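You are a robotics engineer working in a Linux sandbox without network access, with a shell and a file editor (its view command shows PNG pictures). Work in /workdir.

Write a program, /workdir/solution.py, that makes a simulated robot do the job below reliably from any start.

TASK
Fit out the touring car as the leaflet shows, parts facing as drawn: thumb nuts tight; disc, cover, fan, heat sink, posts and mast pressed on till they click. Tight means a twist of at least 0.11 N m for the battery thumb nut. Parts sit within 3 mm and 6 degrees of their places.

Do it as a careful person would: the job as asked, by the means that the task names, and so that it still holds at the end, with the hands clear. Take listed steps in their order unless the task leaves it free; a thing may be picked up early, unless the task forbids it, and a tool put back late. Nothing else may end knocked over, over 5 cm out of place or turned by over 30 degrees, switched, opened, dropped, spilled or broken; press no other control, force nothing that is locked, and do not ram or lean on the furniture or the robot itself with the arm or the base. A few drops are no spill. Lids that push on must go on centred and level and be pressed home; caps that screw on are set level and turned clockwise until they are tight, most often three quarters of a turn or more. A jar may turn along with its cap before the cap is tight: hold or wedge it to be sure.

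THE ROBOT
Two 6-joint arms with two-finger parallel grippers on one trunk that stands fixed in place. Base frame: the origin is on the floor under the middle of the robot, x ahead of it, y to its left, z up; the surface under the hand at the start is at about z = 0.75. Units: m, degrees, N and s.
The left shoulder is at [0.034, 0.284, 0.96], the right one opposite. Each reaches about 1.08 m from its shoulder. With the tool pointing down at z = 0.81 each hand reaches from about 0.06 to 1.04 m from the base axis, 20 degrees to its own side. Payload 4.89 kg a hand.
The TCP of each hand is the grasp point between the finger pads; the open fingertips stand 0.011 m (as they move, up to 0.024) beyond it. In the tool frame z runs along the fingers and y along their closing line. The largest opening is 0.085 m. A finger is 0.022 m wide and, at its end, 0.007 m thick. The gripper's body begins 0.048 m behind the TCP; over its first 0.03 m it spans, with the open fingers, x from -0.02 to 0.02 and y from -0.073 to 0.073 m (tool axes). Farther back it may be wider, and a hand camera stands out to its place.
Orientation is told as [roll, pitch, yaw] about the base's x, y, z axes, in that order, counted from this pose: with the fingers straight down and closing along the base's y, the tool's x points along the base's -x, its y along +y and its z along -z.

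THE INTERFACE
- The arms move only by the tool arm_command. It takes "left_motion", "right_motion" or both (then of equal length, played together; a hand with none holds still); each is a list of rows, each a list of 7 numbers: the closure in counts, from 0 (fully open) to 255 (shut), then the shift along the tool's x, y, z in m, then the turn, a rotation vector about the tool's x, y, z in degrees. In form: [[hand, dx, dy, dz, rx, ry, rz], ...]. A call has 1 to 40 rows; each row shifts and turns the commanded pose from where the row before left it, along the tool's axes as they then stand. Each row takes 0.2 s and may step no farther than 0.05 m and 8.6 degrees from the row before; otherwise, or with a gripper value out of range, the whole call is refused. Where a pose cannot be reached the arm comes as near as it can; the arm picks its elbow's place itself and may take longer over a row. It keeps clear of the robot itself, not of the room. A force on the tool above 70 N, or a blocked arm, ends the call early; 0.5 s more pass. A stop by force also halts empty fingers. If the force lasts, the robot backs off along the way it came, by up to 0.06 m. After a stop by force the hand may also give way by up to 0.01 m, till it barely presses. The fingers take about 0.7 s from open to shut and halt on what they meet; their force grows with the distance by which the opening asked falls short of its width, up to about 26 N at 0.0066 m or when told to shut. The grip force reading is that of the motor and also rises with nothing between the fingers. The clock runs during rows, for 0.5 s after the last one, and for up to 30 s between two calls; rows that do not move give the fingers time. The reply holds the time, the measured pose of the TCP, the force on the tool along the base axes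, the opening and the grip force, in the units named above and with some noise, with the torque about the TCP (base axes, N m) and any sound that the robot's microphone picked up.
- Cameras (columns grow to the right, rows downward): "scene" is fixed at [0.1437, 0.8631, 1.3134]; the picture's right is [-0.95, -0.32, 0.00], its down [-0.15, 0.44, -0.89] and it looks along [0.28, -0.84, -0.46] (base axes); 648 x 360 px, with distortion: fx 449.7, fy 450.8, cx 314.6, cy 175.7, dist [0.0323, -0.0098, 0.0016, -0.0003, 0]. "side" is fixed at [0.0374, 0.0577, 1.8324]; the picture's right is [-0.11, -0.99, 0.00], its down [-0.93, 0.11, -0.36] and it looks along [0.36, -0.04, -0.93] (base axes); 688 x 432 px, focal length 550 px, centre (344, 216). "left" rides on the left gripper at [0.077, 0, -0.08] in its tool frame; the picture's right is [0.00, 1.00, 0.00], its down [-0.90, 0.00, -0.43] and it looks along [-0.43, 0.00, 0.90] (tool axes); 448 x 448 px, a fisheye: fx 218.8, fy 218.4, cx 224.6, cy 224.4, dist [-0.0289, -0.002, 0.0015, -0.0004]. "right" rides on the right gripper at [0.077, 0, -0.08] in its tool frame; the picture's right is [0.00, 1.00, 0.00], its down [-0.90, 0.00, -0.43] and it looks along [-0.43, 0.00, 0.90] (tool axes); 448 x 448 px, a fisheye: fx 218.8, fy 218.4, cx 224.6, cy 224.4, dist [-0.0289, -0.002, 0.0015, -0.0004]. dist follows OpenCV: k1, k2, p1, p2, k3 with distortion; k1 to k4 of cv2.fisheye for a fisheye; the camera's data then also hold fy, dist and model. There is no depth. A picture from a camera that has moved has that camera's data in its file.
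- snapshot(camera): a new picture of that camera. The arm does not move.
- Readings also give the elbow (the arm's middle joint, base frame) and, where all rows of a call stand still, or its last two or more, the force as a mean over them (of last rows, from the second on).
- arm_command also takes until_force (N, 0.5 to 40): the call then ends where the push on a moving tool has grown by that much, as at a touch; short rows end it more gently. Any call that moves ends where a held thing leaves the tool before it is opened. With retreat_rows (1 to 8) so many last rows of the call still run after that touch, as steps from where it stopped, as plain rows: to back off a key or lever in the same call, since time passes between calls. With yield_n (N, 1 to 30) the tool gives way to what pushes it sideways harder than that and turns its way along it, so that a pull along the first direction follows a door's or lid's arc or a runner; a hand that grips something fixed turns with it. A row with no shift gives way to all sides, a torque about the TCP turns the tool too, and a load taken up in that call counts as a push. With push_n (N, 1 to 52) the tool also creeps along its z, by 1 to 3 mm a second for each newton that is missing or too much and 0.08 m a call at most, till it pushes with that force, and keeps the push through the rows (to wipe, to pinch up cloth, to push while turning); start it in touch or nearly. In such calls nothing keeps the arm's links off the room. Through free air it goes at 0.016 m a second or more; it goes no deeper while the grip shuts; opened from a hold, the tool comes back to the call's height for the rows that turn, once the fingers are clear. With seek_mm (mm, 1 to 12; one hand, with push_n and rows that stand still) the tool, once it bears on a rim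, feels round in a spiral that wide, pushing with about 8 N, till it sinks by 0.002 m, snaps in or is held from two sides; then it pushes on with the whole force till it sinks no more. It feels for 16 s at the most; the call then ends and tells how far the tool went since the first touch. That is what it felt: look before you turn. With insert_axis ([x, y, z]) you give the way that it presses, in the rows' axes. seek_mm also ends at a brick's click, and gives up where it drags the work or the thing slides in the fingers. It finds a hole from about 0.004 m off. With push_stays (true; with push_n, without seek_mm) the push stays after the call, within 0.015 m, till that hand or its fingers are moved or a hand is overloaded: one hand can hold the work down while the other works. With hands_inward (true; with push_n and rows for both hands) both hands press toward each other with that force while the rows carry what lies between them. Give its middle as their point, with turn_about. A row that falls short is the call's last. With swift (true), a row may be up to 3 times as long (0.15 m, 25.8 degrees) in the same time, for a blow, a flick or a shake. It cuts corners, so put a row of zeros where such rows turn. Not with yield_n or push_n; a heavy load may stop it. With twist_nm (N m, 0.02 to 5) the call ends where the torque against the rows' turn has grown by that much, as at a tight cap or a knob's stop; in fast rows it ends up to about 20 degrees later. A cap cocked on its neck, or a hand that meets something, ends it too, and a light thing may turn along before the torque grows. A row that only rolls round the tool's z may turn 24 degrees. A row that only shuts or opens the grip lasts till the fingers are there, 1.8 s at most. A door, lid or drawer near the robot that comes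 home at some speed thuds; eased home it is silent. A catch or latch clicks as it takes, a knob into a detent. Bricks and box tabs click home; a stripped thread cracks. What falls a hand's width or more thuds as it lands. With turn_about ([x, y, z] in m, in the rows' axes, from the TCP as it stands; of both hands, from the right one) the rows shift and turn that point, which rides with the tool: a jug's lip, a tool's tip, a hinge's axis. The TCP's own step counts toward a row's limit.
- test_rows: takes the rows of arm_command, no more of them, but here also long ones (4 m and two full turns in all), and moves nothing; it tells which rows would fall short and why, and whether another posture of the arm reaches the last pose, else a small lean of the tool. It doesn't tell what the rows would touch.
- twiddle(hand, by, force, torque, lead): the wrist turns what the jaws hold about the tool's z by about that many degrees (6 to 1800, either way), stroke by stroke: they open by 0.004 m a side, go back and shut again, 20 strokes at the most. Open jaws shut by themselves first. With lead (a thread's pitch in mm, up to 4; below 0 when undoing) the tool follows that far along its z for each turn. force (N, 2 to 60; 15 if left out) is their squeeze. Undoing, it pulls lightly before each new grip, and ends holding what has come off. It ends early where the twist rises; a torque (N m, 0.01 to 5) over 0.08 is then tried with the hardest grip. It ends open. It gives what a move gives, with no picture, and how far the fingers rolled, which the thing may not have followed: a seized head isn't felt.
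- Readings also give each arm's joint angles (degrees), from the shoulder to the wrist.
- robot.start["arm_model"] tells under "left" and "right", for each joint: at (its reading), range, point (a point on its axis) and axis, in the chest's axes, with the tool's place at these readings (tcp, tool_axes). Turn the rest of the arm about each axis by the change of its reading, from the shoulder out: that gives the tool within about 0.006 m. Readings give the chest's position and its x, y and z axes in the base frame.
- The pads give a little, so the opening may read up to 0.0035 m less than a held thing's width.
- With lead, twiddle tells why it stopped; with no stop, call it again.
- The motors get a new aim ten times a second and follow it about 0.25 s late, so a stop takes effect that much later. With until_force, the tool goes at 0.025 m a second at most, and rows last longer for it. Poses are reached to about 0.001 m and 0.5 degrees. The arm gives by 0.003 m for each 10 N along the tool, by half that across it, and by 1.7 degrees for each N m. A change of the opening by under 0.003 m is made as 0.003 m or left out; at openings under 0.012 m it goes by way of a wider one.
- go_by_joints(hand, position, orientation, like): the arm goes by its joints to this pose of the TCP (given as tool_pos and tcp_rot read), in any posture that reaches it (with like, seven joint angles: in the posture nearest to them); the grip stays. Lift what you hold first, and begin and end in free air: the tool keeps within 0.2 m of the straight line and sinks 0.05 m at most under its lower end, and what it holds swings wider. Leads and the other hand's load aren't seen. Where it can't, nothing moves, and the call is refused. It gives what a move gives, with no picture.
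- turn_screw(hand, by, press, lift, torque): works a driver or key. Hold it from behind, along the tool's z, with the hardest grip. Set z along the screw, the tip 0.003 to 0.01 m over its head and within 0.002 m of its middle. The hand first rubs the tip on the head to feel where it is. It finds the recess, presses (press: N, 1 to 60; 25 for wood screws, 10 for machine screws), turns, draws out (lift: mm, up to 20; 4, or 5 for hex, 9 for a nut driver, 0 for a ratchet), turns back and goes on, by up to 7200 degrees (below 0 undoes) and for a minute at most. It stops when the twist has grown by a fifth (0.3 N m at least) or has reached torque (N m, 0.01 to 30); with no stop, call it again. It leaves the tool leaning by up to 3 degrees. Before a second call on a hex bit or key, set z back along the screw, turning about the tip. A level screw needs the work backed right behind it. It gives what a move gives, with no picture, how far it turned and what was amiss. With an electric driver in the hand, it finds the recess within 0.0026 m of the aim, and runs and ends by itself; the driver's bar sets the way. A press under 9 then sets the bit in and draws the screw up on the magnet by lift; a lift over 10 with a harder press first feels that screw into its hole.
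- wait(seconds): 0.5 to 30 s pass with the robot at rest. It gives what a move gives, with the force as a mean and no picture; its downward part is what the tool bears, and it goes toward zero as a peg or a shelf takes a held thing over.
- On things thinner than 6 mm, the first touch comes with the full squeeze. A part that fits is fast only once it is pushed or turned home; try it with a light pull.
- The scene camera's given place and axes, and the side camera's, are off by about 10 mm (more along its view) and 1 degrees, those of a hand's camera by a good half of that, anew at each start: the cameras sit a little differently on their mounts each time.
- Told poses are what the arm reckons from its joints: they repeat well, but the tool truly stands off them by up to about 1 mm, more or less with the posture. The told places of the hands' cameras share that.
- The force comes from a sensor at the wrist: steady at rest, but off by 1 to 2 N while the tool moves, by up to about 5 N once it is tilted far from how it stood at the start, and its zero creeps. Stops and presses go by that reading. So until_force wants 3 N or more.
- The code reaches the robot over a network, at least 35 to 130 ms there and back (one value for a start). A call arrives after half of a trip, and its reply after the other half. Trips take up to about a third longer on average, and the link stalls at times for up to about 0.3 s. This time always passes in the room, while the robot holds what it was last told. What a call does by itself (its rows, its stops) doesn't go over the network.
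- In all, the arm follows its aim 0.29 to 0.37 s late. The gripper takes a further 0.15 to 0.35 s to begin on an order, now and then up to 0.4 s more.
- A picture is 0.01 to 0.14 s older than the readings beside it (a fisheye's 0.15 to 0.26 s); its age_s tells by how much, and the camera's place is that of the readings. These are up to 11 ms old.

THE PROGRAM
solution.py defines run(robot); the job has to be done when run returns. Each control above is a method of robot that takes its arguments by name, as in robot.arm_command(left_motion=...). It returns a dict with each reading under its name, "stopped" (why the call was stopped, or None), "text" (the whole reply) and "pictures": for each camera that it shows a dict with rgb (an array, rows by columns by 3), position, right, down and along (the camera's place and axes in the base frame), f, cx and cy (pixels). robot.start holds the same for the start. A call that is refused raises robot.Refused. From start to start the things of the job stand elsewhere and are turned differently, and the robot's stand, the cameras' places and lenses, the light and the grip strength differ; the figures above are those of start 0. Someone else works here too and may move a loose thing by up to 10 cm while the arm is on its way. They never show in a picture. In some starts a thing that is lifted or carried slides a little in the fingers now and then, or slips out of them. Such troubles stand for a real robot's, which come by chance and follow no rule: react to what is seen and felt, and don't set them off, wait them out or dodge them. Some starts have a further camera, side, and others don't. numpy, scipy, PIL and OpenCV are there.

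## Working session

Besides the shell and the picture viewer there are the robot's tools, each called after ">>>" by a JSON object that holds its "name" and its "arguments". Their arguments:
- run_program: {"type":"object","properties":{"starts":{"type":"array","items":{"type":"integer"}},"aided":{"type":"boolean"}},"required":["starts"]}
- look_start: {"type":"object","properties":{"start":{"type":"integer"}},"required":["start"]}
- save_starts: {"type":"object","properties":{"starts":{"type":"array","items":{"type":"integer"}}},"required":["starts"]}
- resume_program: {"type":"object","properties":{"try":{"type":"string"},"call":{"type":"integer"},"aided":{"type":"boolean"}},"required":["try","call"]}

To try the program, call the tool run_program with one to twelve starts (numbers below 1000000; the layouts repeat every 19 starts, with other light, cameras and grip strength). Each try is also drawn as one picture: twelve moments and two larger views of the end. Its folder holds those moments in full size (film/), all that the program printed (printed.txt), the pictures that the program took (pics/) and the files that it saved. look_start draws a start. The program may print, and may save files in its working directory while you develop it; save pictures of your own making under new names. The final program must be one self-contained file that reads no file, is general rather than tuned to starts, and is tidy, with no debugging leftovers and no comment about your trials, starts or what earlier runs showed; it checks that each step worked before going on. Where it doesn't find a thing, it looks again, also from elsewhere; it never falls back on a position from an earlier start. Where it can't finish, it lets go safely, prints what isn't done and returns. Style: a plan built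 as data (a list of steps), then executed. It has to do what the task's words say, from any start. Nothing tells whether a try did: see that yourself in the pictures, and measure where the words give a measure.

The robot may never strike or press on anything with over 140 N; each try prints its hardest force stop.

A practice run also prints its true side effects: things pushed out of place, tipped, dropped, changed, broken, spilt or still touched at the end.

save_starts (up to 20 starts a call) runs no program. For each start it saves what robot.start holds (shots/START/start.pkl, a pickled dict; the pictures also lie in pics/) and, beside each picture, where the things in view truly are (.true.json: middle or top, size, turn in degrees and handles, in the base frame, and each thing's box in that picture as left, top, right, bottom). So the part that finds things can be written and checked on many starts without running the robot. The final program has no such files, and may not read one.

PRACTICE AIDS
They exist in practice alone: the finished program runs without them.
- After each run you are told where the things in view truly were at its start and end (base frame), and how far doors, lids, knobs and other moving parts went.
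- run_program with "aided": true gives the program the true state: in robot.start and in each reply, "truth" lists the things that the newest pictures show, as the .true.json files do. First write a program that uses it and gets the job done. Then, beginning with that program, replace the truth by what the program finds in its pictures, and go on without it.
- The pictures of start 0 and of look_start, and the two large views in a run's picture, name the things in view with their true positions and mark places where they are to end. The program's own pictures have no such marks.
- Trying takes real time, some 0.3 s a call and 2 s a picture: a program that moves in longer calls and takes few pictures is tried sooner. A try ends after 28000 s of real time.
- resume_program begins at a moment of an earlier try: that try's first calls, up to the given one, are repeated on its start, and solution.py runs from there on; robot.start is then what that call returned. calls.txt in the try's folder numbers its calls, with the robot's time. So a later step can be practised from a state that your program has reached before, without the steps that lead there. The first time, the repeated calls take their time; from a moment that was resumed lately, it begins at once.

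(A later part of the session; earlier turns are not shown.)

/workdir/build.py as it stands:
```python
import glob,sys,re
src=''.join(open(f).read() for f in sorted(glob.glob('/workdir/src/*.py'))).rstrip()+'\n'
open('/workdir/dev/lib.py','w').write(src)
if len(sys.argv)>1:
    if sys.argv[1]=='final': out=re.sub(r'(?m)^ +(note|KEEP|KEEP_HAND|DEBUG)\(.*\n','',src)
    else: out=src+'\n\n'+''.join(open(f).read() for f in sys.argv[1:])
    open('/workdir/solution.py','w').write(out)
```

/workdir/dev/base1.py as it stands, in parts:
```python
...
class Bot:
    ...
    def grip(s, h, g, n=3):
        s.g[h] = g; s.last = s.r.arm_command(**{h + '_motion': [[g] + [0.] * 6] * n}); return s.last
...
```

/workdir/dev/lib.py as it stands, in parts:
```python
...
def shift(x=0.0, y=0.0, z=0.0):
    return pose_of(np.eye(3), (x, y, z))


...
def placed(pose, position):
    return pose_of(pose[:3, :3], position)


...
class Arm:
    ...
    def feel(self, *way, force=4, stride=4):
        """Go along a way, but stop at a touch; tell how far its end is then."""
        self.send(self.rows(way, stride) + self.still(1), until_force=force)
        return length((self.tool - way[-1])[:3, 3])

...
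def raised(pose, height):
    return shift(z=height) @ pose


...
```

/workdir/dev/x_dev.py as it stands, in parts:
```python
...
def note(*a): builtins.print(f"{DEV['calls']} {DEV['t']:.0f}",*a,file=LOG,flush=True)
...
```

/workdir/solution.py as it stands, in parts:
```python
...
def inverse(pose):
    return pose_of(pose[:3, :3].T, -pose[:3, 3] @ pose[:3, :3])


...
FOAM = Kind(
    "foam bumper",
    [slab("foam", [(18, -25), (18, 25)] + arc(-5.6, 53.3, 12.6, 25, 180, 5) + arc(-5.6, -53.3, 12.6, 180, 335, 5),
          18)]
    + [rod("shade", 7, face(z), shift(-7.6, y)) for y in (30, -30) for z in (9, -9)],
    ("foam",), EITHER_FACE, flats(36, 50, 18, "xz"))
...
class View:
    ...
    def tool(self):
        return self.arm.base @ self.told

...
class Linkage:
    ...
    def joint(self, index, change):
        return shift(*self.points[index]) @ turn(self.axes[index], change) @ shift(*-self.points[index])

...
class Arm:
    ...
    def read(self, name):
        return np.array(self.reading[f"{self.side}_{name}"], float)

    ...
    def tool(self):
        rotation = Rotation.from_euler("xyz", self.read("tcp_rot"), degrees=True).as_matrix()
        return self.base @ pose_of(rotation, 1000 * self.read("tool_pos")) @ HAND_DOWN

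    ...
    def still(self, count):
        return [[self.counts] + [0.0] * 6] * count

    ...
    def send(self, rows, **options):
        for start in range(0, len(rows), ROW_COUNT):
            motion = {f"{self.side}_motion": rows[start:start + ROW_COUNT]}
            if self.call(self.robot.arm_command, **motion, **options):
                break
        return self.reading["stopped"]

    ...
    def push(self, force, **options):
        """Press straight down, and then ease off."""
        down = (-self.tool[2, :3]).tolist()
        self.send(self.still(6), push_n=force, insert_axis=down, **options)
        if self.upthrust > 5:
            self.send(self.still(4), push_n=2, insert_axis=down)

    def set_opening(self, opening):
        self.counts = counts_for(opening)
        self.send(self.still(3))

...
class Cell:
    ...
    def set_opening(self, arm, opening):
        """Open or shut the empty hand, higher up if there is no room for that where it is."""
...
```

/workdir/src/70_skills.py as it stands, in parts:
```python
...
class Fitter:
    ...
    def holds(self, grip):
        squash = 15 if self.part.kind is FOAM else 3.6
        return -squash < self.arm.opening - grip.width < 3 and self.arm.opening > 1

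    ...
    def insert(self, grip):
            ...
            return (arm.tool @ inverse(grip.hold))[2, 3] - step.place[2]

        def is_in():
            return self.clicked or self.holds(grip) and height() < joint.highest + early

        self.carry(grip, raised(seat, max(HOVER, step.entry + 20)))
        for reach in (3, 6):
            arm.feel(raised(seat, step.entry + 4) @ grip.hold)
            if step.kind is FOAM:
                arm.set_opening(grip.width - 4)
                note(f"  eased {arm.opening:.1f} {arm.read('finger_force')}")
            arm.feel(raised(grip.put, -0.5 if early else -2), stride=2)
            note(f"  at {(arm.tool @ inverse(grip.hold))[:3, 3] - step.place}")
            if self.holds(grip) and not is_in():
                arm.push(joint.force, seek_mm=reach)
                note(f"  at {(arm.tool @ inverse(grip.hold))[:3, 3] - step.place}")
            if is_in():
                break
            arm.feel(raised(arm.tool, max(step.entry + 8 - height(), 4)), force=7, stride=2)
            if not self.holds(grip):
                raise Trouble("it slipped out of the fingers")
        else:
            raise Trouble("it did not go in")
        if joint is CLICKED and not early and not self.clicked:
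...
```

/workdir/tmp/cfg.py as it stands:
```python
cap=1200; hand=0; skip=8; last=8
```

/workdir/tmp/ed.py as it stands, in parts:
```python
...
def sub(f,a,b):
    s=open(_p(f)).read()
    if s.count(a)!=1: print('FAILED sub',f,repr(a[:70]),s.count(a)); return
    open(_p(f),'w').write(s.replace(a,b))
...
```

```bash
cd /workdir && for s in 1016 193 198 195 1023; do echo == $s; cat runs/028_start$s/log.txt | head -26 | cut -c1-200; done
```

```text
== 1016
56 56 left agreement 0.69 glare [np.float64(0.0772281568877551), np.float64(0.030886280293367346)]
103 113 right agreement 0.78 glare [np.float64(0.0772281568877551), np.float64(0.030886280293367346)]
103 113 missing []
103 113 motor
103 113 speed controller
103 113 receiver
103 113 servo
103 113 heat sink
103 113 fan
103 113 cover
103 113 disc
103 113 foam bumper
114 160   seen 0.64 odds 1.4 [203.  220.2   2.3] [ 45. -89.  47.]
114 160   misfit 220.5 -35.7 119.2 
120 160   grip left seats=False c7.5 1/45 w18+10/10 to [290.  -26.   19.4] [-180.  -45.   60.]
126 173   took: left 0.2 width 12.0/18.0 2.7
131 185   down: left 0.1
143 200   seen 0.60 odds 1.5 [297.8 -11.8   9.2] [ 0.  0. 62.]
143 200   misfit 106.9 -28.8 62.4 
149 200   grip left seats=True c2.3 0/0 w36+10/10 to [191.6   0.   48. ] [180.   0.   0.]
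155 212   took: left 1.3 width 24.0/36.0 2.3
161 224   eased 32.4 0.1
162 227   at [-0.4 -0.5  9.5]
174 244   near 0.00 -412 free 0.65 1601
174 244   seen 0.65 odds 1.5 [220.6  -0.4   9.3] [ -0.  -1. 180.]
174 244   misfit 29.0 -28.7 179.2 
== 193
56 61 left agreement 0.76 glare [np.float64(0.0), np.float64(0.0)]
103 123 right agreement 0.76 glare [np.float64(0.0), np.float64(0.0)]
103 123 missing []
103 123 motor
103 123 speed controller
103 123 receiver
103 123 servo
103 123 heat sink
103 123 fan
103 123 cover
103 123 disc
103 123 foam bumper
114 172   seen 0.67 odds 0.4 [232.8 213.7   3.2] [ -0. -42. -89.]
114 172   misfit 217.6 -34.8 97.0 
120 172   grip left seats=True c5.3 42/0 w36+7/10 to [191.6   0.   43. ] [0. 0. 0.]
126 187   took: left 0.6 width 25.9/36.0 -0.2
131 199   eased 32.4 0.0
132 204   at [-0.2  0.3  4.7]
144 220   near 0.00 -435 free 0.67 1584
144 220   seen 0.67 odds 1.3 [223.3   0.5   8.7] [  -0.   -0. -178.]
144 220   misfit 31.8 -29.3 178.3 
144 220   TROUBLE the left hand has no room to grip it 
156 249   near 0.69 1733 free 0.69 1733
156 249   seen 0.69 odds 1.5 [223.3   1.    9.1] [  -0.   -0. -178.]
156 249   misfit 31.8 -28.9 178.4 
156 249   TROUBLE the right hand has no room to grip it 
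== 198
56 53 left agreement 0.78 glare [np.float64(4.982461734693877e-06), np.float64(0.021798270089285716)]
103 113 right agreement 0.79 glare [np.float64(4.982461734693877e-06), np.float64(0.021798270089285716)]
103 113 missing []
103 113 motor
103 113 speed controller
103 113 receiver
103 113 servo
103 113 heat sink
103 113 fan
103 113 cover
103 113 disc
103 113 foam bumper
114 162   seen 0.68 odds 0.7 [130.4 117.    9.5] [ 0. -0. -6.]
114 162   misfit 132.0 -28.5 6.3 
120 162   grip left seats=True c2.5 0/0 w36+10/10 to [191.6   0.   43. ] [0. 0. 0.]
126 174       >  z=39.9 F=[-1. -0.  3.] w=24.1 the force on the tool passed its limit at 70 N (the readings are from after the stop) 
126 174   took: left 3.4 width 24.1/36.0 3.2
127 175   out [-43.9  24.   71.7]
133 192   eased 32.0 0.1
134 196   at [0.1 0.4 3.4]
146 212   near 0.00 -471 free 0.68 1249
146 212   seen 0.68 odds 1.1 [219.7   0.6   9.7] [ 180.    0. -179.]
146 212   misfit 28.1 -28.3 179.0 
146 212   TROUBLE the left hand has no room to grip it 
158 240   near 0.65 2090 free 0.65 2093
158 240   seen 0.65 odds 1.4 [219.6   1.1   9.9] [  -0.   -0. -179.]
== 195
56 62 left agreement 0.78 glare [np.float64(0.0078125), np.float64(0.006342673788265306)]
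103 122 right agreement 0.75 glare [np.float64(0.0078125), np.float64(0.006342673788265306)]
103 122 missing []
103 122 motor
103 122 speed controller
103 122 receiver
103 122 servo
103 122 heat sink
103 122 fan
103 122 cover
103 122 disc
103 122 foam bumper
114 172   seen 0.71 odds 1.2 [150.7 195.3   9.5] [ 0. -0. 67.]
114 172   misfit 199.5 -28.5 66.6 
120 172   grip left seats=True c2.3 0/0 w36+10/10 to [191.6   0.   48. ] [0. 0. 0.]
126 182   took: left 1.8 width 24.0/36.0 4.7
132 196   eased 32.0 0.1
133 200   at [-0.3  0.1  9.7]
145 216   near 0.00 -411 free 0.71 1476
145 216   seen 0.71 odds 1.2 [225.7   1.4   9.6] [ -0.   0. 173.]
145 216   misfit 34.1 -28.4 172.7 
145 216   TROUBLE the left hand has no room to grip it 
157 248   near 0.65 1143 free 0.65 1145
157 248   seen 0.65 odds 1.3 [225.5   2.1   8.9] [ -0.  -1. 173.]
157 248   misfit 33.9 -29.1 172.8 
157 248   TROUBLE the right hand has no room to grip it 
== 1023
56 64 left agreement 0.75 glare [np.float64(0.0), np.float64(0.0)]
103 126 right agreement 0.78 glare [np.float64(0.0), np.float64(0.0)]
103 126 missing []
103 126 motor
103 126 speed controller
103 126 receiver
103 126 servo
103 126 heat sink
103 126 fan
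103 126 cover
103 126 disc
103 126 foam bumper
114 173   seen 0.71 odds 1.0 [134.8 130.3   8.9] [ 0. -0. 34.]
114 173   misfit 142.2 -29.1 33.8 
120 173   grip left seats=True c3.1 0/0 w36+10/10 to [191.6   0.   48. ] [0. 0. 0.]
126 185   took: left 0.8 width 24.9/36.0 3.6
127 186   out [11.6 23.8 75.9]
132 201   eased 31.9 0.0
133 204   at [ 0.2 -0.2  9.1]
145 221   near 0.00 -513 free 0.60 1246
145 221   seen 0.60 odds 1.0 [226.2  -1.9  16. ] [174.  14. 174.]
145 221   misfit 34.7 -22.0 165.3 
145 221   TROUBLE the left hand has no room to grip it 
157 254   near 0.68 1779 free 0.68 1780
157 254   seen 0.68 odds 1.5 [226.2  -1.5  15.7] [174.  15. 174.]
157 254   misfit 34.6 -22.3 164.9 
```

```bash
cd /workdir && PYTHONPATH=tmp python3 - <<'E'
from ed import *
sub('70_skills.py','''            if step.kind is FOAM:
                arm.set_opening(grip.width - 4)
                note(f"  eased {arm.opening:.1f} {arm.read('finger_force')}")
''','')
sub('70_skills.py','''            if self.holds(grip) and not is_in():
                arm.push(joint.force, seek_mm=reach)
''','''            if step.kind is FOAM: PROBE(self, grip, is_in)
            if self.holds(grip) and not is_in():
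                arm.push(joint.force, seek_mm=reach)
''')
E
cat > dev/x_probe.py <<'E'
def PROBE(f, grip, is_in):
    arm=f.arm; down=(-arm.tool[2,:3]).tolist()
    for force in (5,7,9,11,13,16):
        arm.send(arm.still(8), push_n=force, insert_axis=down)
        note(f"  probe {force}: {(arm.tool @ inverse(grip.hold))[:3, 3] - f.step.place} w={arm.opening:.1f} F={arm.read('contact_force')}")
        if is_in(): break
    arm.send(arm.still(4), push_n=2, insert_axis=down)
E
echo "cap=270; hand=0; skip=8; last=8" > tmp/cfg.py
python3 build.py dev/x_dev.py dev/x_probe.py && tail -12 solution.py; grep -v "^.* >" runs/028_start190/log.txt | sed -n 13,60p | cut -c1-160
```

```text
    pickle.dump({k:v for k,v in robot.start.items()},open('keep/start.pkl','wb'))
    try: _run(Counting(robot))
    except Halt: note('halted')
    except Exception: note('EXCEPTION',traceback.format_exc()[-1200:])
def PROBE(f, grip, is_in):
    arm=f.arm; down=(-arm.tool[2,:3]).tolist()
    for force in (5,7,9,11,13,16):
        arm.send(arm.still(8), push_n=force, insert_axis=down)
        note(f"  probe {force}: {(arm.tool @ inverse(grip.hold))[:3, 3] - f.step.place} w={arm.opening:.1f} F={arm.read('contact_force')}")
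        if is_in(): break
    arm.send(arm.still(4), push_n=2, insert_axis=down)
114 168   seen 0.70 odds 0.7 [  38.1 -101.1    8.9] [ -0.  -1. -94.]
114 168   misfit 183.8 -29.1 93.8 
120 168   grip left seats=True c3.0 1/0 w36+7/10 to [191.6   0.   48. ] [0. 0. 0.]
125 182   left 6.8 at [  38.3 -101.1   37.7] [179.   0.  -4.]
126 185   TROUBLE the fingers met something on their way to it 
137 199   seen 0.67 odds 0.8 [  38.2 -101.     9.1] [ -0.  -0. -94.]
137 199   misfit 183.6 -28.9 93.8 
143 199   grip left seats=False c0.9 0/0 w36+7/10 to [-10.  114.    9.4] [0. 0. 0.]
149 212   took: left 0.5 width 24.1/36.0 -0.1
149 212   out [-12.    0.4  72. ]
153 227   down: left 39.2
165 244   seen 0.70 odds 0.8 [ -9.5 114.2  27.4] [-16.  -0.  -0.]
165 244   misfit 231.3 -10.6 16.2 
171 244   grip left seats=True c2.5 16/0 w36+10/10 to [191.6   0.   48. ] [0. 0. 0.]
177 255   took: left 0.8 width 24.1/36.0 -0.1
182 268   eased 32.6 0.0
183 271   at [-0.5  0.2 10. ]
195 288   near 0.00 -516 free 0.70 1352
195 288   seen 0.70 odds 1.0 [225.6   0.5   8.8] [180.  -0. 168.]
195 288   misfit 34.0 -29.2 168.2 
201 288   grip left seats=False c6.5 45/30 w36+4/10 to [250.  14.  26.] [-15.   0.  30.]
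207 305   took: left 1.2 width 24.1/36.0 2.7
212 319   down: left 19.1
224 335   seen 0.57 odds 0.9 [252.7  11.3  20.4] [11. 10. 32.]
224 335   misfit 62.2 -17.6 34.7 
230 335   grip left seats=True c2.8 15/0 w36+10/10 to [191.6   0.   48. ] [0. 0. 0.]
236 346   took: left 1.1 width 24.1/36.0 2.3
242 357   eased 32.6 0.1
243 361   at [-0.   0.8  9.9]
255 377   near 0.00 -491 free 0.66 1027
255 377   seen 0.66 odds 1.0 [248.    0.6  18. ] [-115.  -90.  -68.]
255 377   misfit 56.4 -20.0 90.0 
261 377   grip left seats=False c7.0 15/45 w18+10/10 to [250.   14.   29.4] [ 15. -43.   9.]
267 393   took: left 0.6 width 11.8/18.0 3.1
272 404   down: left 0.8
284 423   seen 0.62 odds 0.9 [263.2  21.9   9.1] [ 0.  0. 13.]
284 423   misfit 74.9 -28.9 12.6 
290 423   grip left seats=True c2.8 0/0 w36+10/10 to [191.6   0.   43. ] [0. 0. 0.]
296 435   took: left 2.8 width 23.7/36.0 8.4
302 446   eased 31.8 0.0
303 451   at [ 0.6 -1.   5.2]
315 467   near 0.00 -422 free 0.61 976
315 467   seen 0.61 odds 1.0 [251.7   6.1  18.1] [-97. -90. -84.]
315 467   misfit 60.4 -19.9 90.0 
321 467   grip left seats=False c7.0 15/45 w18+10/10 to [250.   14.   29.4] [ 15. -43.   9.]
327 483   took: left 0.5 width 11.8/18.0 -0.1
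331 492   down: left 0.5
343 512   seen 0.61 odds 1.0 [265.   22.2   9.1] [ 0. -0. 16.]
```

>>> {"name": "run_program", "arguments": {"starts": [1016,193,201,1014,198,195,1013], "aided": true}}

```text
start 1016: the program ran to its end; ended at 272 s after 175 calls; force stops 0; side effects: car bumper is still touched; picture: runs/029_start1016/film.png
truly, at the start (base frame, m): car servo middle [0.695, 0.319, 0.77], turned 43.0 degrees; car receiver middle [0.692, 0.136, 0.758], turned -65.0 degrees; car speed controller middle [0.68, 0.223, 0.766], turned -105.0 degrees; car motor middle [0.467, -0.227, 0.784], turned -180.0 degrees; race battery middle [0.354, -0.297, 0.778], turned 125.0 degrees; battery strap middle [0.38, -0.143, 0.772], turned -111.0 degrees; foam bumper middle [0.322, 0.228, 0.768], turned -178.0 degrees; bumper plate middle [0.399, -0.007, 0.772], turned -154.0 degrees; lap transponder middle [0.297, -0.151, 0.756], turned 75.0 degrees; servo disc middle [0.317, 0.323, 0.754], turned 162.0 degrees; receiver cover middle [0.483, 0.365, 0.772], turned -116.0 degrees; cooling fan middle [0.434, 0.171, 0.771], turned 1.0 degrees; motor heat sink middle [0.676, -0.337, 0.758], turned 47.0 degrees; battery thumb nut middle [0.467, -0.18, 0.771], turned 103.0 degrees; battery thumb nut middle [0.68, -0.12, 0.755], turned 90.0 degrees; body shell post middle [0.42, 0.29, 0.789], turned -90.0 degrees
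truly, at the end (base frame, m): car servo middle [0.695, 0.319, 0.77], turned 43.0 degrees; car receiver middle [0.692, 0.136, 0.758], turned -65.0 degrees; car speed controller middle [0.68, 0.223, 0.766], turned -105.0 degrees; car motor middle [0.467, -0.227, 0.784], turned -180.0 degrees; race battery middle [0.354, -0.297, 0.778], turned 125.0 degrees; battery strap middle [0.38, -0.143, 0.772], turned -111.0 degrees; foam bumper middle [0.543, 0.217, 0.832], turned -90.0 degrees; bumper plate middle [0.399, -0.007, 0.772], turned -154.0 degrees; lap transponder middle [0.297, -0.151, 0.756], turned 75.0 degrees; servo disc middle [0.317, 0.323, 0.754], turned 162.0 degrees; receiver cover middle [0.483, 0.365, 0.772], turned -116.0 degrees; cooling fan middle [0.434, 0.171, 0.771], turned 1.0 degrees; motor heat sink middle [0.676, -0.337, 0.758], turned 47.0 degrees; battery thumb nut middle [0.467, -0.18, 0.771], turned 103.0 degrees; battery thumb nut middle [0.68, -0.12, 0.755], turned 90.0 degrees; body shell post middle [0.42, 0.29, 0.789], turned -90.0 degrees

start 193: the program ran to its end; ended at 248 s after 152 calls; force stops 0; side effects: none; picture: runs/029_start193/film.png
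truly, at the start (base frame, m): car servo middle [0.842, 0.066, 0.77], turned 94.0 degrees; car receiver middle [0.449, -0.005, 0.758], turned -124.0 degrees; car speed controller middle [0.775, 0.181, 0.776], turned -27.0 degrees; car motor middle [0.457, -0.241, 0.768], turned -162.0 degrees; race battery middle [0.799, -0.356, 0.778], turned 10.0 degrees; battery strap middle [0.556, -0.191, 0.772], turned 93.0 degrees; foam bumper middle [0.479, 0.207, 0.769], turned -179.0 degrees; bumper plate middle [0.482, 0.052, 0.769], turned -108.0 degrees; lap transponder middle [0.667, -0.437, 0.758], turned -10.0 degrees; servo disc middle [0.746, 0.261, 0.77], turned 92.0 degrees; receiver cover middle [0.833, 0.152, 0.756], turned -29.0 degrees; cooling fan middle [0.826, 0.254, 0.755], turned 168.0 degrees; motor heat sink middle [0.509, -0.358, 0.774], turned -75.0 degrees; battery thumb nut middle [0.599, -0.236, 0.771], turned -73.0 degrees; battery thumb nut middle [0.477, -0.312, 0.755], turned -161.0 degrees; body shell post middle [0.554, 0.292, 0.773], turned 10.0 degrees
truly, at the end (base frame, m): car servo middle [0.842, 0.066, 0.77], turned 94.0 degrees; car receiver middle [0.449, -0.005, 0.758], turned -124.0 degrees; car speed controller middle [0.775, 0.181, 0.776], turned -27.0 degrees; car motor middle [0.457, -0.241, 0.768], turned -162.0 degrees; race battery middle [0.799, -0.356, 0.778], turned 10.0 degrees; battery strap middle [0.556, -0.191, 0.772], turned 93.0 degrees; foam bumper middle [0.692, 0.167, 0.804], turned -90.0 degrees; bumper plate middle [0.482, 0.052, 0.769], turned -108.0 degrees; lap transponder middle [0.667, -0.437, 0.758], turned -10.0 degrees; servo disc middle [0.746, 0.261, 0.77], turned 92.0 degrees; receiver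 cover middle [0.833, 0.152, 0.756], turned -29.0 degrees; cooling fan middle [0.826, 0.254, 0.755], turned 168.0 degrees; motor heat sink middle [0.509, -0.358, 0.774], turned -75.0 degrees; battery thumb nut middle [0.599, -0.236, 0.771], turned -73.0 degrees; battery thumb nut middle [0.477, -0.312, 0.755], turned -161.0 degrees; body shell post middle [0.554, 0.292, 0.773], turned 10.0 degrees

start 201: the program ran to its end; ended at 272 s after 170 calls; force stops 0; side effects: none; picture: runs/029_start201/film.png
truly, at the start (base frame, m): car servo middle [0.671, 0.2, 0.77], turned 78.0 degrees; car receiver middle [0.321, 0.363, 0.758], turned -20.0 degrees; car speed controller middle [0.662, 0.128, 0.769], turned -91.0 degrees; car motor middle [0.635, -0.36, 0.768], turned 55.0 degrees; race battery middle [0.489, -0.276, 0.778], turned -91.0 degrees; battery strap middle [0.359, -0.199, 0.772], turned -87.0 degrees; foam bumper middle [0.381, 0.24, 0.775], turned 88.0 degrees; bumper plate middle [0.429, 0.082, 0.772], turned -56.0 degrees; lap transponder middle [0.399, -0.297, 0.772], turned -4.0 degrees; servo disc middle [0.424, 0.153, 0.77], turned 55.0 degrees; receiver cover middle [0.661, 0.307, 0.767], turned 69.0 degrees; cooling fan middle [0.688, 0.385, 0.755], turned 137.0 degrees; motor heat sink middle [0.324, -0.077, 0.766], turned 37.0 degrees; battery thumb nut middle [0.468, -0.127, 0.771], turned -115.0 degrees; battery thumb nut middle [0.31, 0.011, 0.755], turned -88.0 degrees; body shell post middle [0.457, 0.313, 0.773], turned 18.0 degrees
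truly, at the end (base frame, m): car servo middle [0.671, 0.2, 0.77], turned 78.0 degrees; car receiver middle [0.321, 0.363, 0.758], turned -20.0 degrees; car speed controller middle [0.662, 0.128, 0.769], turned -90.0 degrees; car motor middle [0.635, -0.36, 0.768], turned 55.0 degrees; race battery middle [0.489, -0.276, 0.778], turned -91.0 degrees; battery strap middle [0.359, -0.199, 0.772], turned -87.0 degrees; foam bumper middle [0.543, 0.267, 0.804], turned -90.0 degrees; bumper plate middle [0.429, 0.082, 0.772], turned -56.0 degrees; lap transponder middle [0.399, -0.297, 0.772], turned -4.0 degrees; servo disc middle [0.424, 0.153, 0.77], turned 55.0 degrees; receiver cover middle [0.662, 0.307, 0.766], turned 69.0 degrees; cooling fan middle [0.688, 0.385, 0.755], turned 137.0 degrees; motor heat sink middle [0.324, -0.077, 0.766], turned 37.0 degrees; battery thumb nut middle [0.468, -0.127, 0.771], turned -115.0 degrees; battery thumb nut middle [0.31, 0.011, 0.755], turned -88.0 degrees; body shell post middle [0.457, 0.313, 0.773], turned 18.0 degrees

start 1014: the program ran to its end; ended at 235 s after 153 calls; force stops 0; side effects: none; picture: runs/029_start1014/film.png
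truly, at the start (base frame, m): car servo middle [0.829, 0.224, 0.77], turned 127.0 degrees; car receiver middle [0.646, 0.277, 0.774], turned 6.0 degrees; car speed controller middle [0.596, -0.101, 0.776], turned -107.0 degrees; car motor middle [0.733, -0.24, 0.784], turned 84.0 degrees; race battery middle [0.498, -0.386, 0.778], turned -113.0 degrees; battery strap middle [0.66, -0.399, 0.772], turned -114.0 degrees; foam bumper middle [0.462, 0.085, 0.759], turned -10.0 degrees; bumper plate middle [0.533, -0.01, 0.772], turned 0.0 degrees; lap transponder middle [0.799, -0.442, 0.762], turned -167.0 degrees; servo disc middle [0.814, 0.12, 0.754], turned 39.0 degrees; receiver cover middle [0.822, 0.304, 0.764], turned -27.0 degrees; cooling fan middle [0.736, 0.242, 0.771], turned -97.0 degrees; motor heat sink middle [0.859, -0.311, 0.758], turned 117.0 degrees; battery thumb nut middle [0.598, -0.263, 0.771], turned -176.0 degrees; battery thumb nut middle [0.522, -0.301, 0.771], turned 35.0 degrees; body shell post middle [0.595, 0.203, 0.773], turned -104.0 degrees
truly, at the end (base frame, m): car servo middle [0.829, 0.224, 0.77], turned 127.0 degrees; car receiver middle [0.646, 0.277, 0.774], turned 6.0 degrees; car speed controller middle [0.596, -0.101, 0.776], turned -107.0 degrees; car motor middle [0.733, -0.24, 0.784], turned 84.0 degrees; race battery middle [0.498, -0.386, 0.778], turned -113.0 degrees; battery strap middle [0.66, -0.399, 0.772], turned -114.0 degrees; foam bumper middle [0.693, 0.167, 0.804], turned -90.0 degrees; bumper plate middle [0.533, -0.01, 0.772], turned 0.0 degrees; lap transponder middle [0.799, -0.442, 0.762], turned -167.0 degrees; servo disc middle [0.814, 0.12, 0.754], turned 39.0 degrees; receiver cover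 middle [0.822, 0.304, 0.764], turned -27.0 degrees; cooling fan middle [0.736, 0.242, 0.771], turned -97.0 degrees; motor heat sink middle [0.859, -0.311, 0.758], turned 117.0 degrees; battery thumb nut middle [0.598, -0.263, 0.771], turned -176.0 degrees; battery thumb nut middle [0.522, -0.301, 0.771], turned 35.0 degrees; body shell post middle [0.595, 0.203, 0.773], turned -104.0 degrees

start 198: the program ran to its end; ended at 236 s after 153 calls; force stops 0; side effects: none; picture: runs/029_start198/film.png
truly, at the start (base frame, m): car servo middle [0.759, 0.195, 0.77], turned 103.0 degrees; car receiver middle [0.667, 0.262, 0.774], turned -10.0 degrees; car speed controller middle [0.451, -0.066, 0.776], turned -162.0 degrees; car motor middle [0.676, -0.279, 0.784], turned 108.0 degrees; race battery middle [0.476, -0.518, 0.762], turned 161.0 degrees; battery strap middle [0.556, -0.296, 0.772], turned 116.0 degrees; foam bumper middle [0.476, 0.055, 0.775], turned -96.0 degrees; bumper plate middle [0.367, 0.072, 0.756], turned -6.0 degrees; lap transponder middle [0.477, -0.376, 0.772], turned 148.0 degrees; servo disc middle [0.714, 0.19, 0.754], turned 34.0 degrees; receiver cover middle [0.721, 0.06, 0.764], turned -58.0 degrees; cooling fan middle [0.372, 0.233, 0.755], turned 19.0 degrees; motor heat sink middle [0.398, -0.256, 0.774], turned 94.0 degrees; battery thumb nut middle [0.483, -0.224, 0.771], turned -65.0 degrees; battery thumb nut middle [0.726, -0.459, 0.755], turned -89.0 degrees; body shell post middle [0.451, 0.178, 0.773], turned -85.0 degrees
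truly, at the end (base frame, m): car servo middle [0.759, 0.195, 0.77], turned 103.0 degrees; car receiver middle [0.667, 0.262, 0.774], turned -10.0 degrees; car speed controller middle [0.451, -0.066, 0.776], turned -162.0 degrees; car motor middle [0.676, -0.279, 0.784], turned 108.0 degrees; race battery middle [0.476, -0.518, 0.762], turned 161.0 degrees; battery strap middle [0.556, -0.296, 0.772], turned 116.0 degrees; foam bumper middle [0.594, 0.118, 0.804], turned -90.0 degrees; bumper plate middle [0.367, 0.072, 0.756], turned -6.0 degrees; lap transponder middle [0.477, -0.376, 0.772], turned 148.0 degrees; servo disc middle [0.714, 0.19, 0.754], turned 34.0 degrees; receiver cover middle [0.722, 0.06, 0.764], turned -58.0 degrees; cooling fan middle [0.372, 0.233, 0.755], turned 19.0 degrees; motor heat sink middle [0.398, -0.256, 0.774], turned 94.0 degrees; battery thumb nut middle [0.483, -0.224, 0.771], turned -65.0 degrees; battery thumb nut middle [0.726, -0.459, 0.755], turned -89.0 degrees; body shell post middle [0.451, 0.178, 0.773], turned -85.0 degrees

start 195: the program ran to its end; ended at 239 s after 153 calls; force stops 0; side effects: none; picture: runs/029_start195/film.png
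truly, at the start (base frame, m): car servo middle [0.448, 0.28, 0.76], turned -128.0 degrees; car receiver middle [0.626, 0.186, 0.774], turned -26.0 degrees; car speed controller middle [0.591, -0.028, 0.776], turned 148.0 degrees; car motor middle [0.833, -0.315, 0.774], turned -89.0 degrees; race battery middle [0.678, -0.413, 0.778], turned 4.0 degrees; battery strap middle [0.503, -0.182, 0.772], turned -4.0 degrees; foam bumper middle [0.498, 0.125, 0.775], turned -23.0 degrees; bumper plate middle [0.467, 0.014, 0.766], turned -65.0 degrees; lap transponder middle [0.469, -0.311, 0.756], turned 116.0 degrees; servo disc middle [0.839, 0.244, 0.754], turned 44.0 degrees; receiver cover middle [0.744, 0.277, 0.772], turned -172.0 degrees; cooling fan middle [0.633, 0.272, 0.771], turned 21.0 degrees; motor heat sink middle [0.793, -0.235, 0.774], turned -84.0 degrees; battery thumb nut middle [0.635, -0.29, 0.771], turned -135.0 degrees; battery thumb nut middle [0.481, -0.379, 0.755], turned 98.0 degrees; body shell post middle [0.57, 0.24, 0.789], turned -90.0 degrees
truly, at the end (base frame, m): car servo middle [0.448, 0.28, 0.76], turned -128.0 degrees; car receiver middle [0.626, 0.186, 0.774], turned -26.0 degrees; car speed controller middle [0.591, -0.028, 0.776], turned 148.0 degrees; car motor middle [0.833, -0.315, 0.774], turned -89.0 degrees; race battery middle [0.678, -0.413, 0.778], turned 4.0 degrees; battery strap middle [0.503, -0.182, 0.772], turned -4.0 degrees; foam bumper middle [0.692, 0.167, 0.804], turned -90.0 degrees; bumper plate middle [0.467, 0.014, 0.766], turned -64.0 degrees; lap transponder middle [0.469, -0.311, 0.756], turned 116.0 degrees; servo disc middle [0.839, 0.244, 0.754], turned 44.0 degrees; receiver cover middle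 [0.744, 0.277, 0.772], turned -172.0 degrees; cooling fan middle [0.633, 0.272, 0.771], turned 21.0 degrees; motor heat sink middle [0.793, -0.235, 0.774], turned -84.0 degrees; battery thumb nut middle [0.635, -0.29, 0.771], turned -135.0 degrees; battery thumb nut middle [0.481, -0.379, 0.755], turned 98.0 degrees; body shell post middle [0.57, 0.24, 0.789], turned -90.0 degrees

start 1013: the program ran to its end; ended at 242 s after 153 calls; force stops 0; side effects: none; picture: runs/029_start1013/film.png
truly, at the start (base frame, m): car servo middle [0.557, 0.372, 0.786], turned -61.0 degrees; car receiver middle [0.373, 0.171, 0.758], turned -175.0 degrees; car speed controller middle [0.712, 0.27, 0.771], turned -54.0 degrees; car motor middle [0.354, -0.012, 0.768], turned -7.0 degrees; race battery middle [0.551, -0.364, 0.772], turned -101.0 degrees; battery strap middle [0.66, -0.129, 0.772], turned -157.0 degrees; foam bumper middle [0.425, 0.225, 0.775], turned 0.0 degrees; bumper plate middle [0.422, 0.086, 0.772], turned -45.0 degrees; lap transponder middle [0.488, -0.36, 0.756], turned 151.0 degrees; servo disc middle [0.738, 0.417, 0.754], turned -20.0 degrees; receiver cover middle [0.729, 0.354, 0.756], turned -159.0 degrees; cooling fan middle [0.525, 0.42, 0.771], turned -90.0 degrees; motor heat sink middle [0.715, -0.213, 0.766], turned 171.0 degrees; battery thumb nut middle [0.505, -0.107, 0.771], turned -164.0 degrees; battery thumb nut middle [0.632, -0.313, 0.771], turned 96.0 degrees; body shell post middle [0.455, 0.347, 0.773], turned 121.0 degrees
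truly, at the end (base frame, m): car servo middle [0.557, 0.372, 0.786], turned -61.0 degrees; car receiver middle [0.373, 0.171, 0.758], turned -175.0 degrees; car speed controller middle [0.712, 0.27, 0.771], turned -54.0 degrees; car motor middle [0.354, -0.012, 0.768], turned -7.0 degrees; race battery middle [0.551, -0.364, 0.772], turned -101.0 degrees; battery strap middle [0.66, -0.129, 0.772], turned -157.0 degrees; foam bumper middle [0.593, 0.267, 0.804], turned -90.0 degrees; bumper plate middle [0.422, 0.086, 0.772], turned -45.0 degrees; lap transponder middle [0.488, -0.36, 0.756], turned 151.0 degrees; servo disc middle [0.738, 0.417, 0.754], turned -20.0 degrees; receiver cover middle [0.729, 0.354, 0.756], turned -159.0 degrees; cooling fan middle [0.525, 0.42, 0.771], turned -90.0 degrees; motor heat sink middle [0.715, -0.213, 0.766], turned 171.0 degrees; battery thumb nut middle [0.505, -0.107, 0.771], turned -164.0 degrees; battery thumb nut middle [0.632, -0.313, 0.771], turned 96.0 degrees; body shell post middle [0.455, 0.347, 0.773], turned 121.0 degrees
```

```bash
cd /workdir; for s in 1016 193 201 1014 198 195 1013; do echo == $s; grep -v "^.* > \(push\|until\)" runs/029_start$s/log.txt | sed -n '/grip left seats=True/,$p' | cut -c1-130 | grep -v "near\|misfit"; done
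```

```text
== 1016
149 204   grip left seats=True c2.3 0/0 w36+10/10 to [191.6   0.   48. ] [180.   0.   0.]
155 216   took: left 0.9 width 24.4/36.0 1.8
161 228   at [ 0.2  0.2 33.7]
162 230   probe 5: [ 0.2  0.1 33.5] w=24.0 F=[-0.1  1.1  4.7]
163 233   probe 7: [ 0.2  0.1 33.5] w=24.0 F=[-1.2  1.1  7.7]
164 235   probe 9: [ 0.1  0.  33.5] w=24.0 F=[-1.   1.1  8. ]
165 237   probe 11: [ 0.1 -0.1 33.5] w=24.0 F=[-1.7  1.6 10.1]
166 240   probe 13: [ 0.1 -0.2 33.5] w=24.0 F=[-1.6  1.7 12.3]
167 242   probe 16: [-0.  -0.3 33.4] w=24.4 F=[ 0.2  2.4 14.4]
170 263   at [-3.1  1.9 32.4]
173 267   at [ 0.6  0.3 31.9]
174 269   probe 5: [ 0.7  0.5 31.6] w=36.0 F=[0. 0. 3.]
175 272 halted
175 272 end cpu 53 ['335040', '214080']
== 193
120 174   grip left seats=True c5.3 43/0 w36+7/10 to [191.6   0.   43. ] [0. 0. 0.]
126 188   took: left 0.8 width 25.2/36.0 1.5
131 201   at [-0.  -0.  32.6]
132 204   probe 5: [-0.  -0.1 32.6] w=25.2 F=[-0.9  0.9  4.9]
133 206   probe 7: [-0.2 -0.2 32.5] w=25.2 F=[-1.3  0.7  6.9]
134 208   probe 9: [-0.2 -0.4 32.5] w=25.2 F=[-1.6  1.   8.9]
135 210   probe 11: [-0.3 -0.5 32.5] w=25.6 F=[-2.4  1.  10.9]
136 213   probe 13: [-0.7 -0.7 32.7] w=25.6 F=[-0.2  1.3 12.6]
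137 215   probe 16: [-0.8 -0.7 32.6] w=25.6 F=[-0.9  1.7 14.7]
139 231   at [0.3 1.5 1.3]
152 248   seen 0.62 odds 0.7 [192.6   1.   38.3] [-0.  0.  0.]
152 248 transponder
152 248 halted
152 248 end cpu 52 ['335564', '225612']
== 201
148 216   grip left seats=True c2.5 6/0 w36+10/10 to [191.6   0.   48. ] [0. 0. 0.]
154 227   took: left 1.1 width 24.0/36.0 0.8
159 238   at [ 0.6 -0.2 31.5]
160 240   probe 5: [ 0.6 -0.2 31.4] w=24.0 F=[-0.1  0.5  5.1]
161 242   probe 7: [ 0.6 -0.3 31.3] w=24.0 F=[-0.4  0.7  7.7]
162 245   probe 9: [ 0.5 -0.4 31.3] w=24.0 F=[-0.4  0.7  7.7]
163 247   probe 11: [ 0.5 -0.5 31.3] w=24.0 F=[-1.2  1.  10.5]
164 250   probe 13: [ 0.5 -0.6 31.2] w=24.0 F=[-1.7  1.1 12.8]
165 252   probe 16: [ 0.2 -0.7 31.3] w=24.0 F=[-2.9  1.6 17.5]
167 266   at [ 0.  -0.1 -0.7]
170 272 halted
170 272 end cpu 52 ['334568', '229264']
== 1014
120 174   grip left seats=True c4.3 0/0 w36+4/10 to [191.6   0.   43. ] [0. 0. 0.]
126 185   took: left 2.3 width 24.5/36.0 6.4
132 198   at [-0.6 -0.5 31.4]
133 200   probe 5: [-0.6 -0.5 31.4] w=24.5 F=[-0.3  0.3  4.5]
134 202   probe 7: [-0.6 -0.7 31.4] w=24.5 F=[-0.7  0.4  6.5]
135 204   probe 9: [-0.7 -0.8 31.3] w=24.5 F=[-1.5  0.5  8.7]
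136 207   probe 11: [-0.8 -1.  31.3] w=24.5 F=[-1.5  0.8 10.9]
137 209   probe 13: [-0.9 -0.9 31.5] w=24.5 F=[ 0.   1.3 14.3]
138 212   probe 16: [-0.8 -0.8 30. ] w=32.9 F=[-3.2  2.5 12.7]
140 218   at [-0.  -0.   0.5]
153 235   seen 0.65 odds 0.7 [191.8   0.   38.2] [0. 1. 0.]
153 235 transponder
153 235 halted
153 235 end cpu 59 ['335380', '232604']
== 198
120 167   grip left seats=True c2.5 0/0 w36+10/10 to [191.6   0.   43. ] [0. 0. 0.]
126 179   took: left 1.9 width 24.1/36.0 4.7
127 180   out [-44.1  24.   71.9]
132 195   at [-0.3 -0.6 31.4]
133 197   probe 5: [-0.5 -0.7 31.2] w=24.1 F=[0.  0.3 4.7]
134 199   probe 7: [-0.6 -0.7 31.2] w=24.1 F=[-0.5  0.3  6.6]
135 202   probe 9: [-0.6 -0.9 31.2] w=24.1 F=[-0.9  1.   8.9]
136 204   probe 11: [-0.6 -0.7 31.1] w=24.1 F=[ 1.6 -0.1 10.7]
137 206   probe 13: [-0.7 -0.9 31.1] w=24.1 F=[ 0.2  1.8 13. ]
138 208   probe 16: [-0.7 -0.9 31.1] w=24.1 F=[ 0.7  0.  15.1]
140 218   at [ 0.6 -1.5  1. ]
153 236   seen 0.65 odds 0.5 [192.6  -1.   38.6] [ 0.  0. -0.]
153 236 transponder
153 236 halted
153 236 end cpu 49 ['334612', '215888']
== 195
120 172   grip left seats=True c2.3 1/0 w36+10/10 to [191.6   0.   48. ] [0. 0. 0.]
126 182   took: left 1.8 width 24.0/36.0 5.8
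132 194   at [-0.1  0.1 31. ]
133 197   probe 5: [ 0.   0.1 30.7] w=24.0 F=[-0.3 -0.1  6. ]
134 199   probe 7: [ 0.  -0.  30.7] w=24.0 F=[-0.5 -0.2  6. ]
135 201   probe 9: [ 0.  -0.1 30.7] w=24.0 F=[-0.6  0.1  7.9]
136 204   probe 11: [ 0.  -0.1 30.7] w=24.0 F=[-1.   0.3 10.6]
137 206   probe 13: [-0.1 -0.2 30.6] w=24.0 F=[-1.7  0.2 12.5]
138 208   probe 16: [ 0.  -0.3 31.1] w=24.0 F=[-2.   0.7 14.8]
140 221   at [ 0.5  0.8 -0.9]
153 239   seen 0.64 odds 0.7 [192.    1.4  38.4] [0. 0. 0.]
153 239 transponder
153 239 halted
153 239 end cpu 48 ['334312', '213624']
== 1013
120 172   grip left seats=True c2.3 0/0 w36+10/10 to [191.6   0.   48. ] [0. 0. 0.]
126 184   took: left 0.9 width 24.8/36.0 2.1
132 198   at [-0.2  0.  31.3]
133 201   probe 5: [-0.2 -0.  31.2] w=24.8 F=[-0.8  0.9  5.1]
134 203   probe 7: [-0.2 -0.  31.2] w=24.8 F=[-1.2  0.8  5.6]
135 205   probe 9: [-0.2 -0.3 31.2] w=24.8 F=[-0.8 -1.4  7.7]
136 208   probe 11: [-0.3 -0.3 31.2] w=24.8 F=[-2.  1. 10.]
137 210   probe 13: [-0.3 -0.4 31.2] w=24.8 F=[-0.2  1.7 12.5]
138 212   probe 16: [-0.3 -0.4 31.2] w=24.8 F=[-0.9  1.8 16.9]
140 224   at [ 0.5  0.1 -0.9]
153 242   seen 0.70 odds 0.5 [192.2   0.1  37.9] [0. 0. 0.]
153 242 transponder
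153 242 halted
153 242 end cpu 46 ['335344', '205424']
```

```bash
cd /workdir && cat > dev/x_probe.py <<'E'
def PROBE(f, grip, is_in):
    arm=f.arm; down=(-arm.tool[2,:3]).tolist(); seat=placed(grip.goal,f.step.place)
    for dx,dy in ((-2.5,0),(-1.5,0),(-3.5,0),(2.5,0),(1.5,0),(0,2),(0,-2)):
        arm.feel(raised(arm.tool,3),force=7)
        arm.feel(shift(dx,dy)@raised(seat,f.step.entry+5)@grip.hold)
        arm.feel(shift(dx,dy)@raised(grip.put,-0.5),stride=2)
        note(f"  probe {dx} {dy}: {(arm.tool @ inverse(grip.hold))[:3, 3] - f.step.place} w={arm.opening:.1f} F={arm.read('contact_force')}")
        if is_in(): break
        arm.send(arm.still(8), push_n=9, insert_axis=down)
        note(f"      pushed: {(arm.tool @ inverse(grip.hold))[:3, 3] - f.step.place} w={arm.opening:.1f} F={arm.read('contact_force')}")
        arm.send(arm.still(4), push_n=2, insert_axis=down)
        if is_in() or arm.opening>30: break
E
echo "cap=300; hand=0; skip=8; last=8" > tmp/cfg.py
python3 build.py dev/x_dev.py dev/x_probe.py
```

```text
(no output)
```

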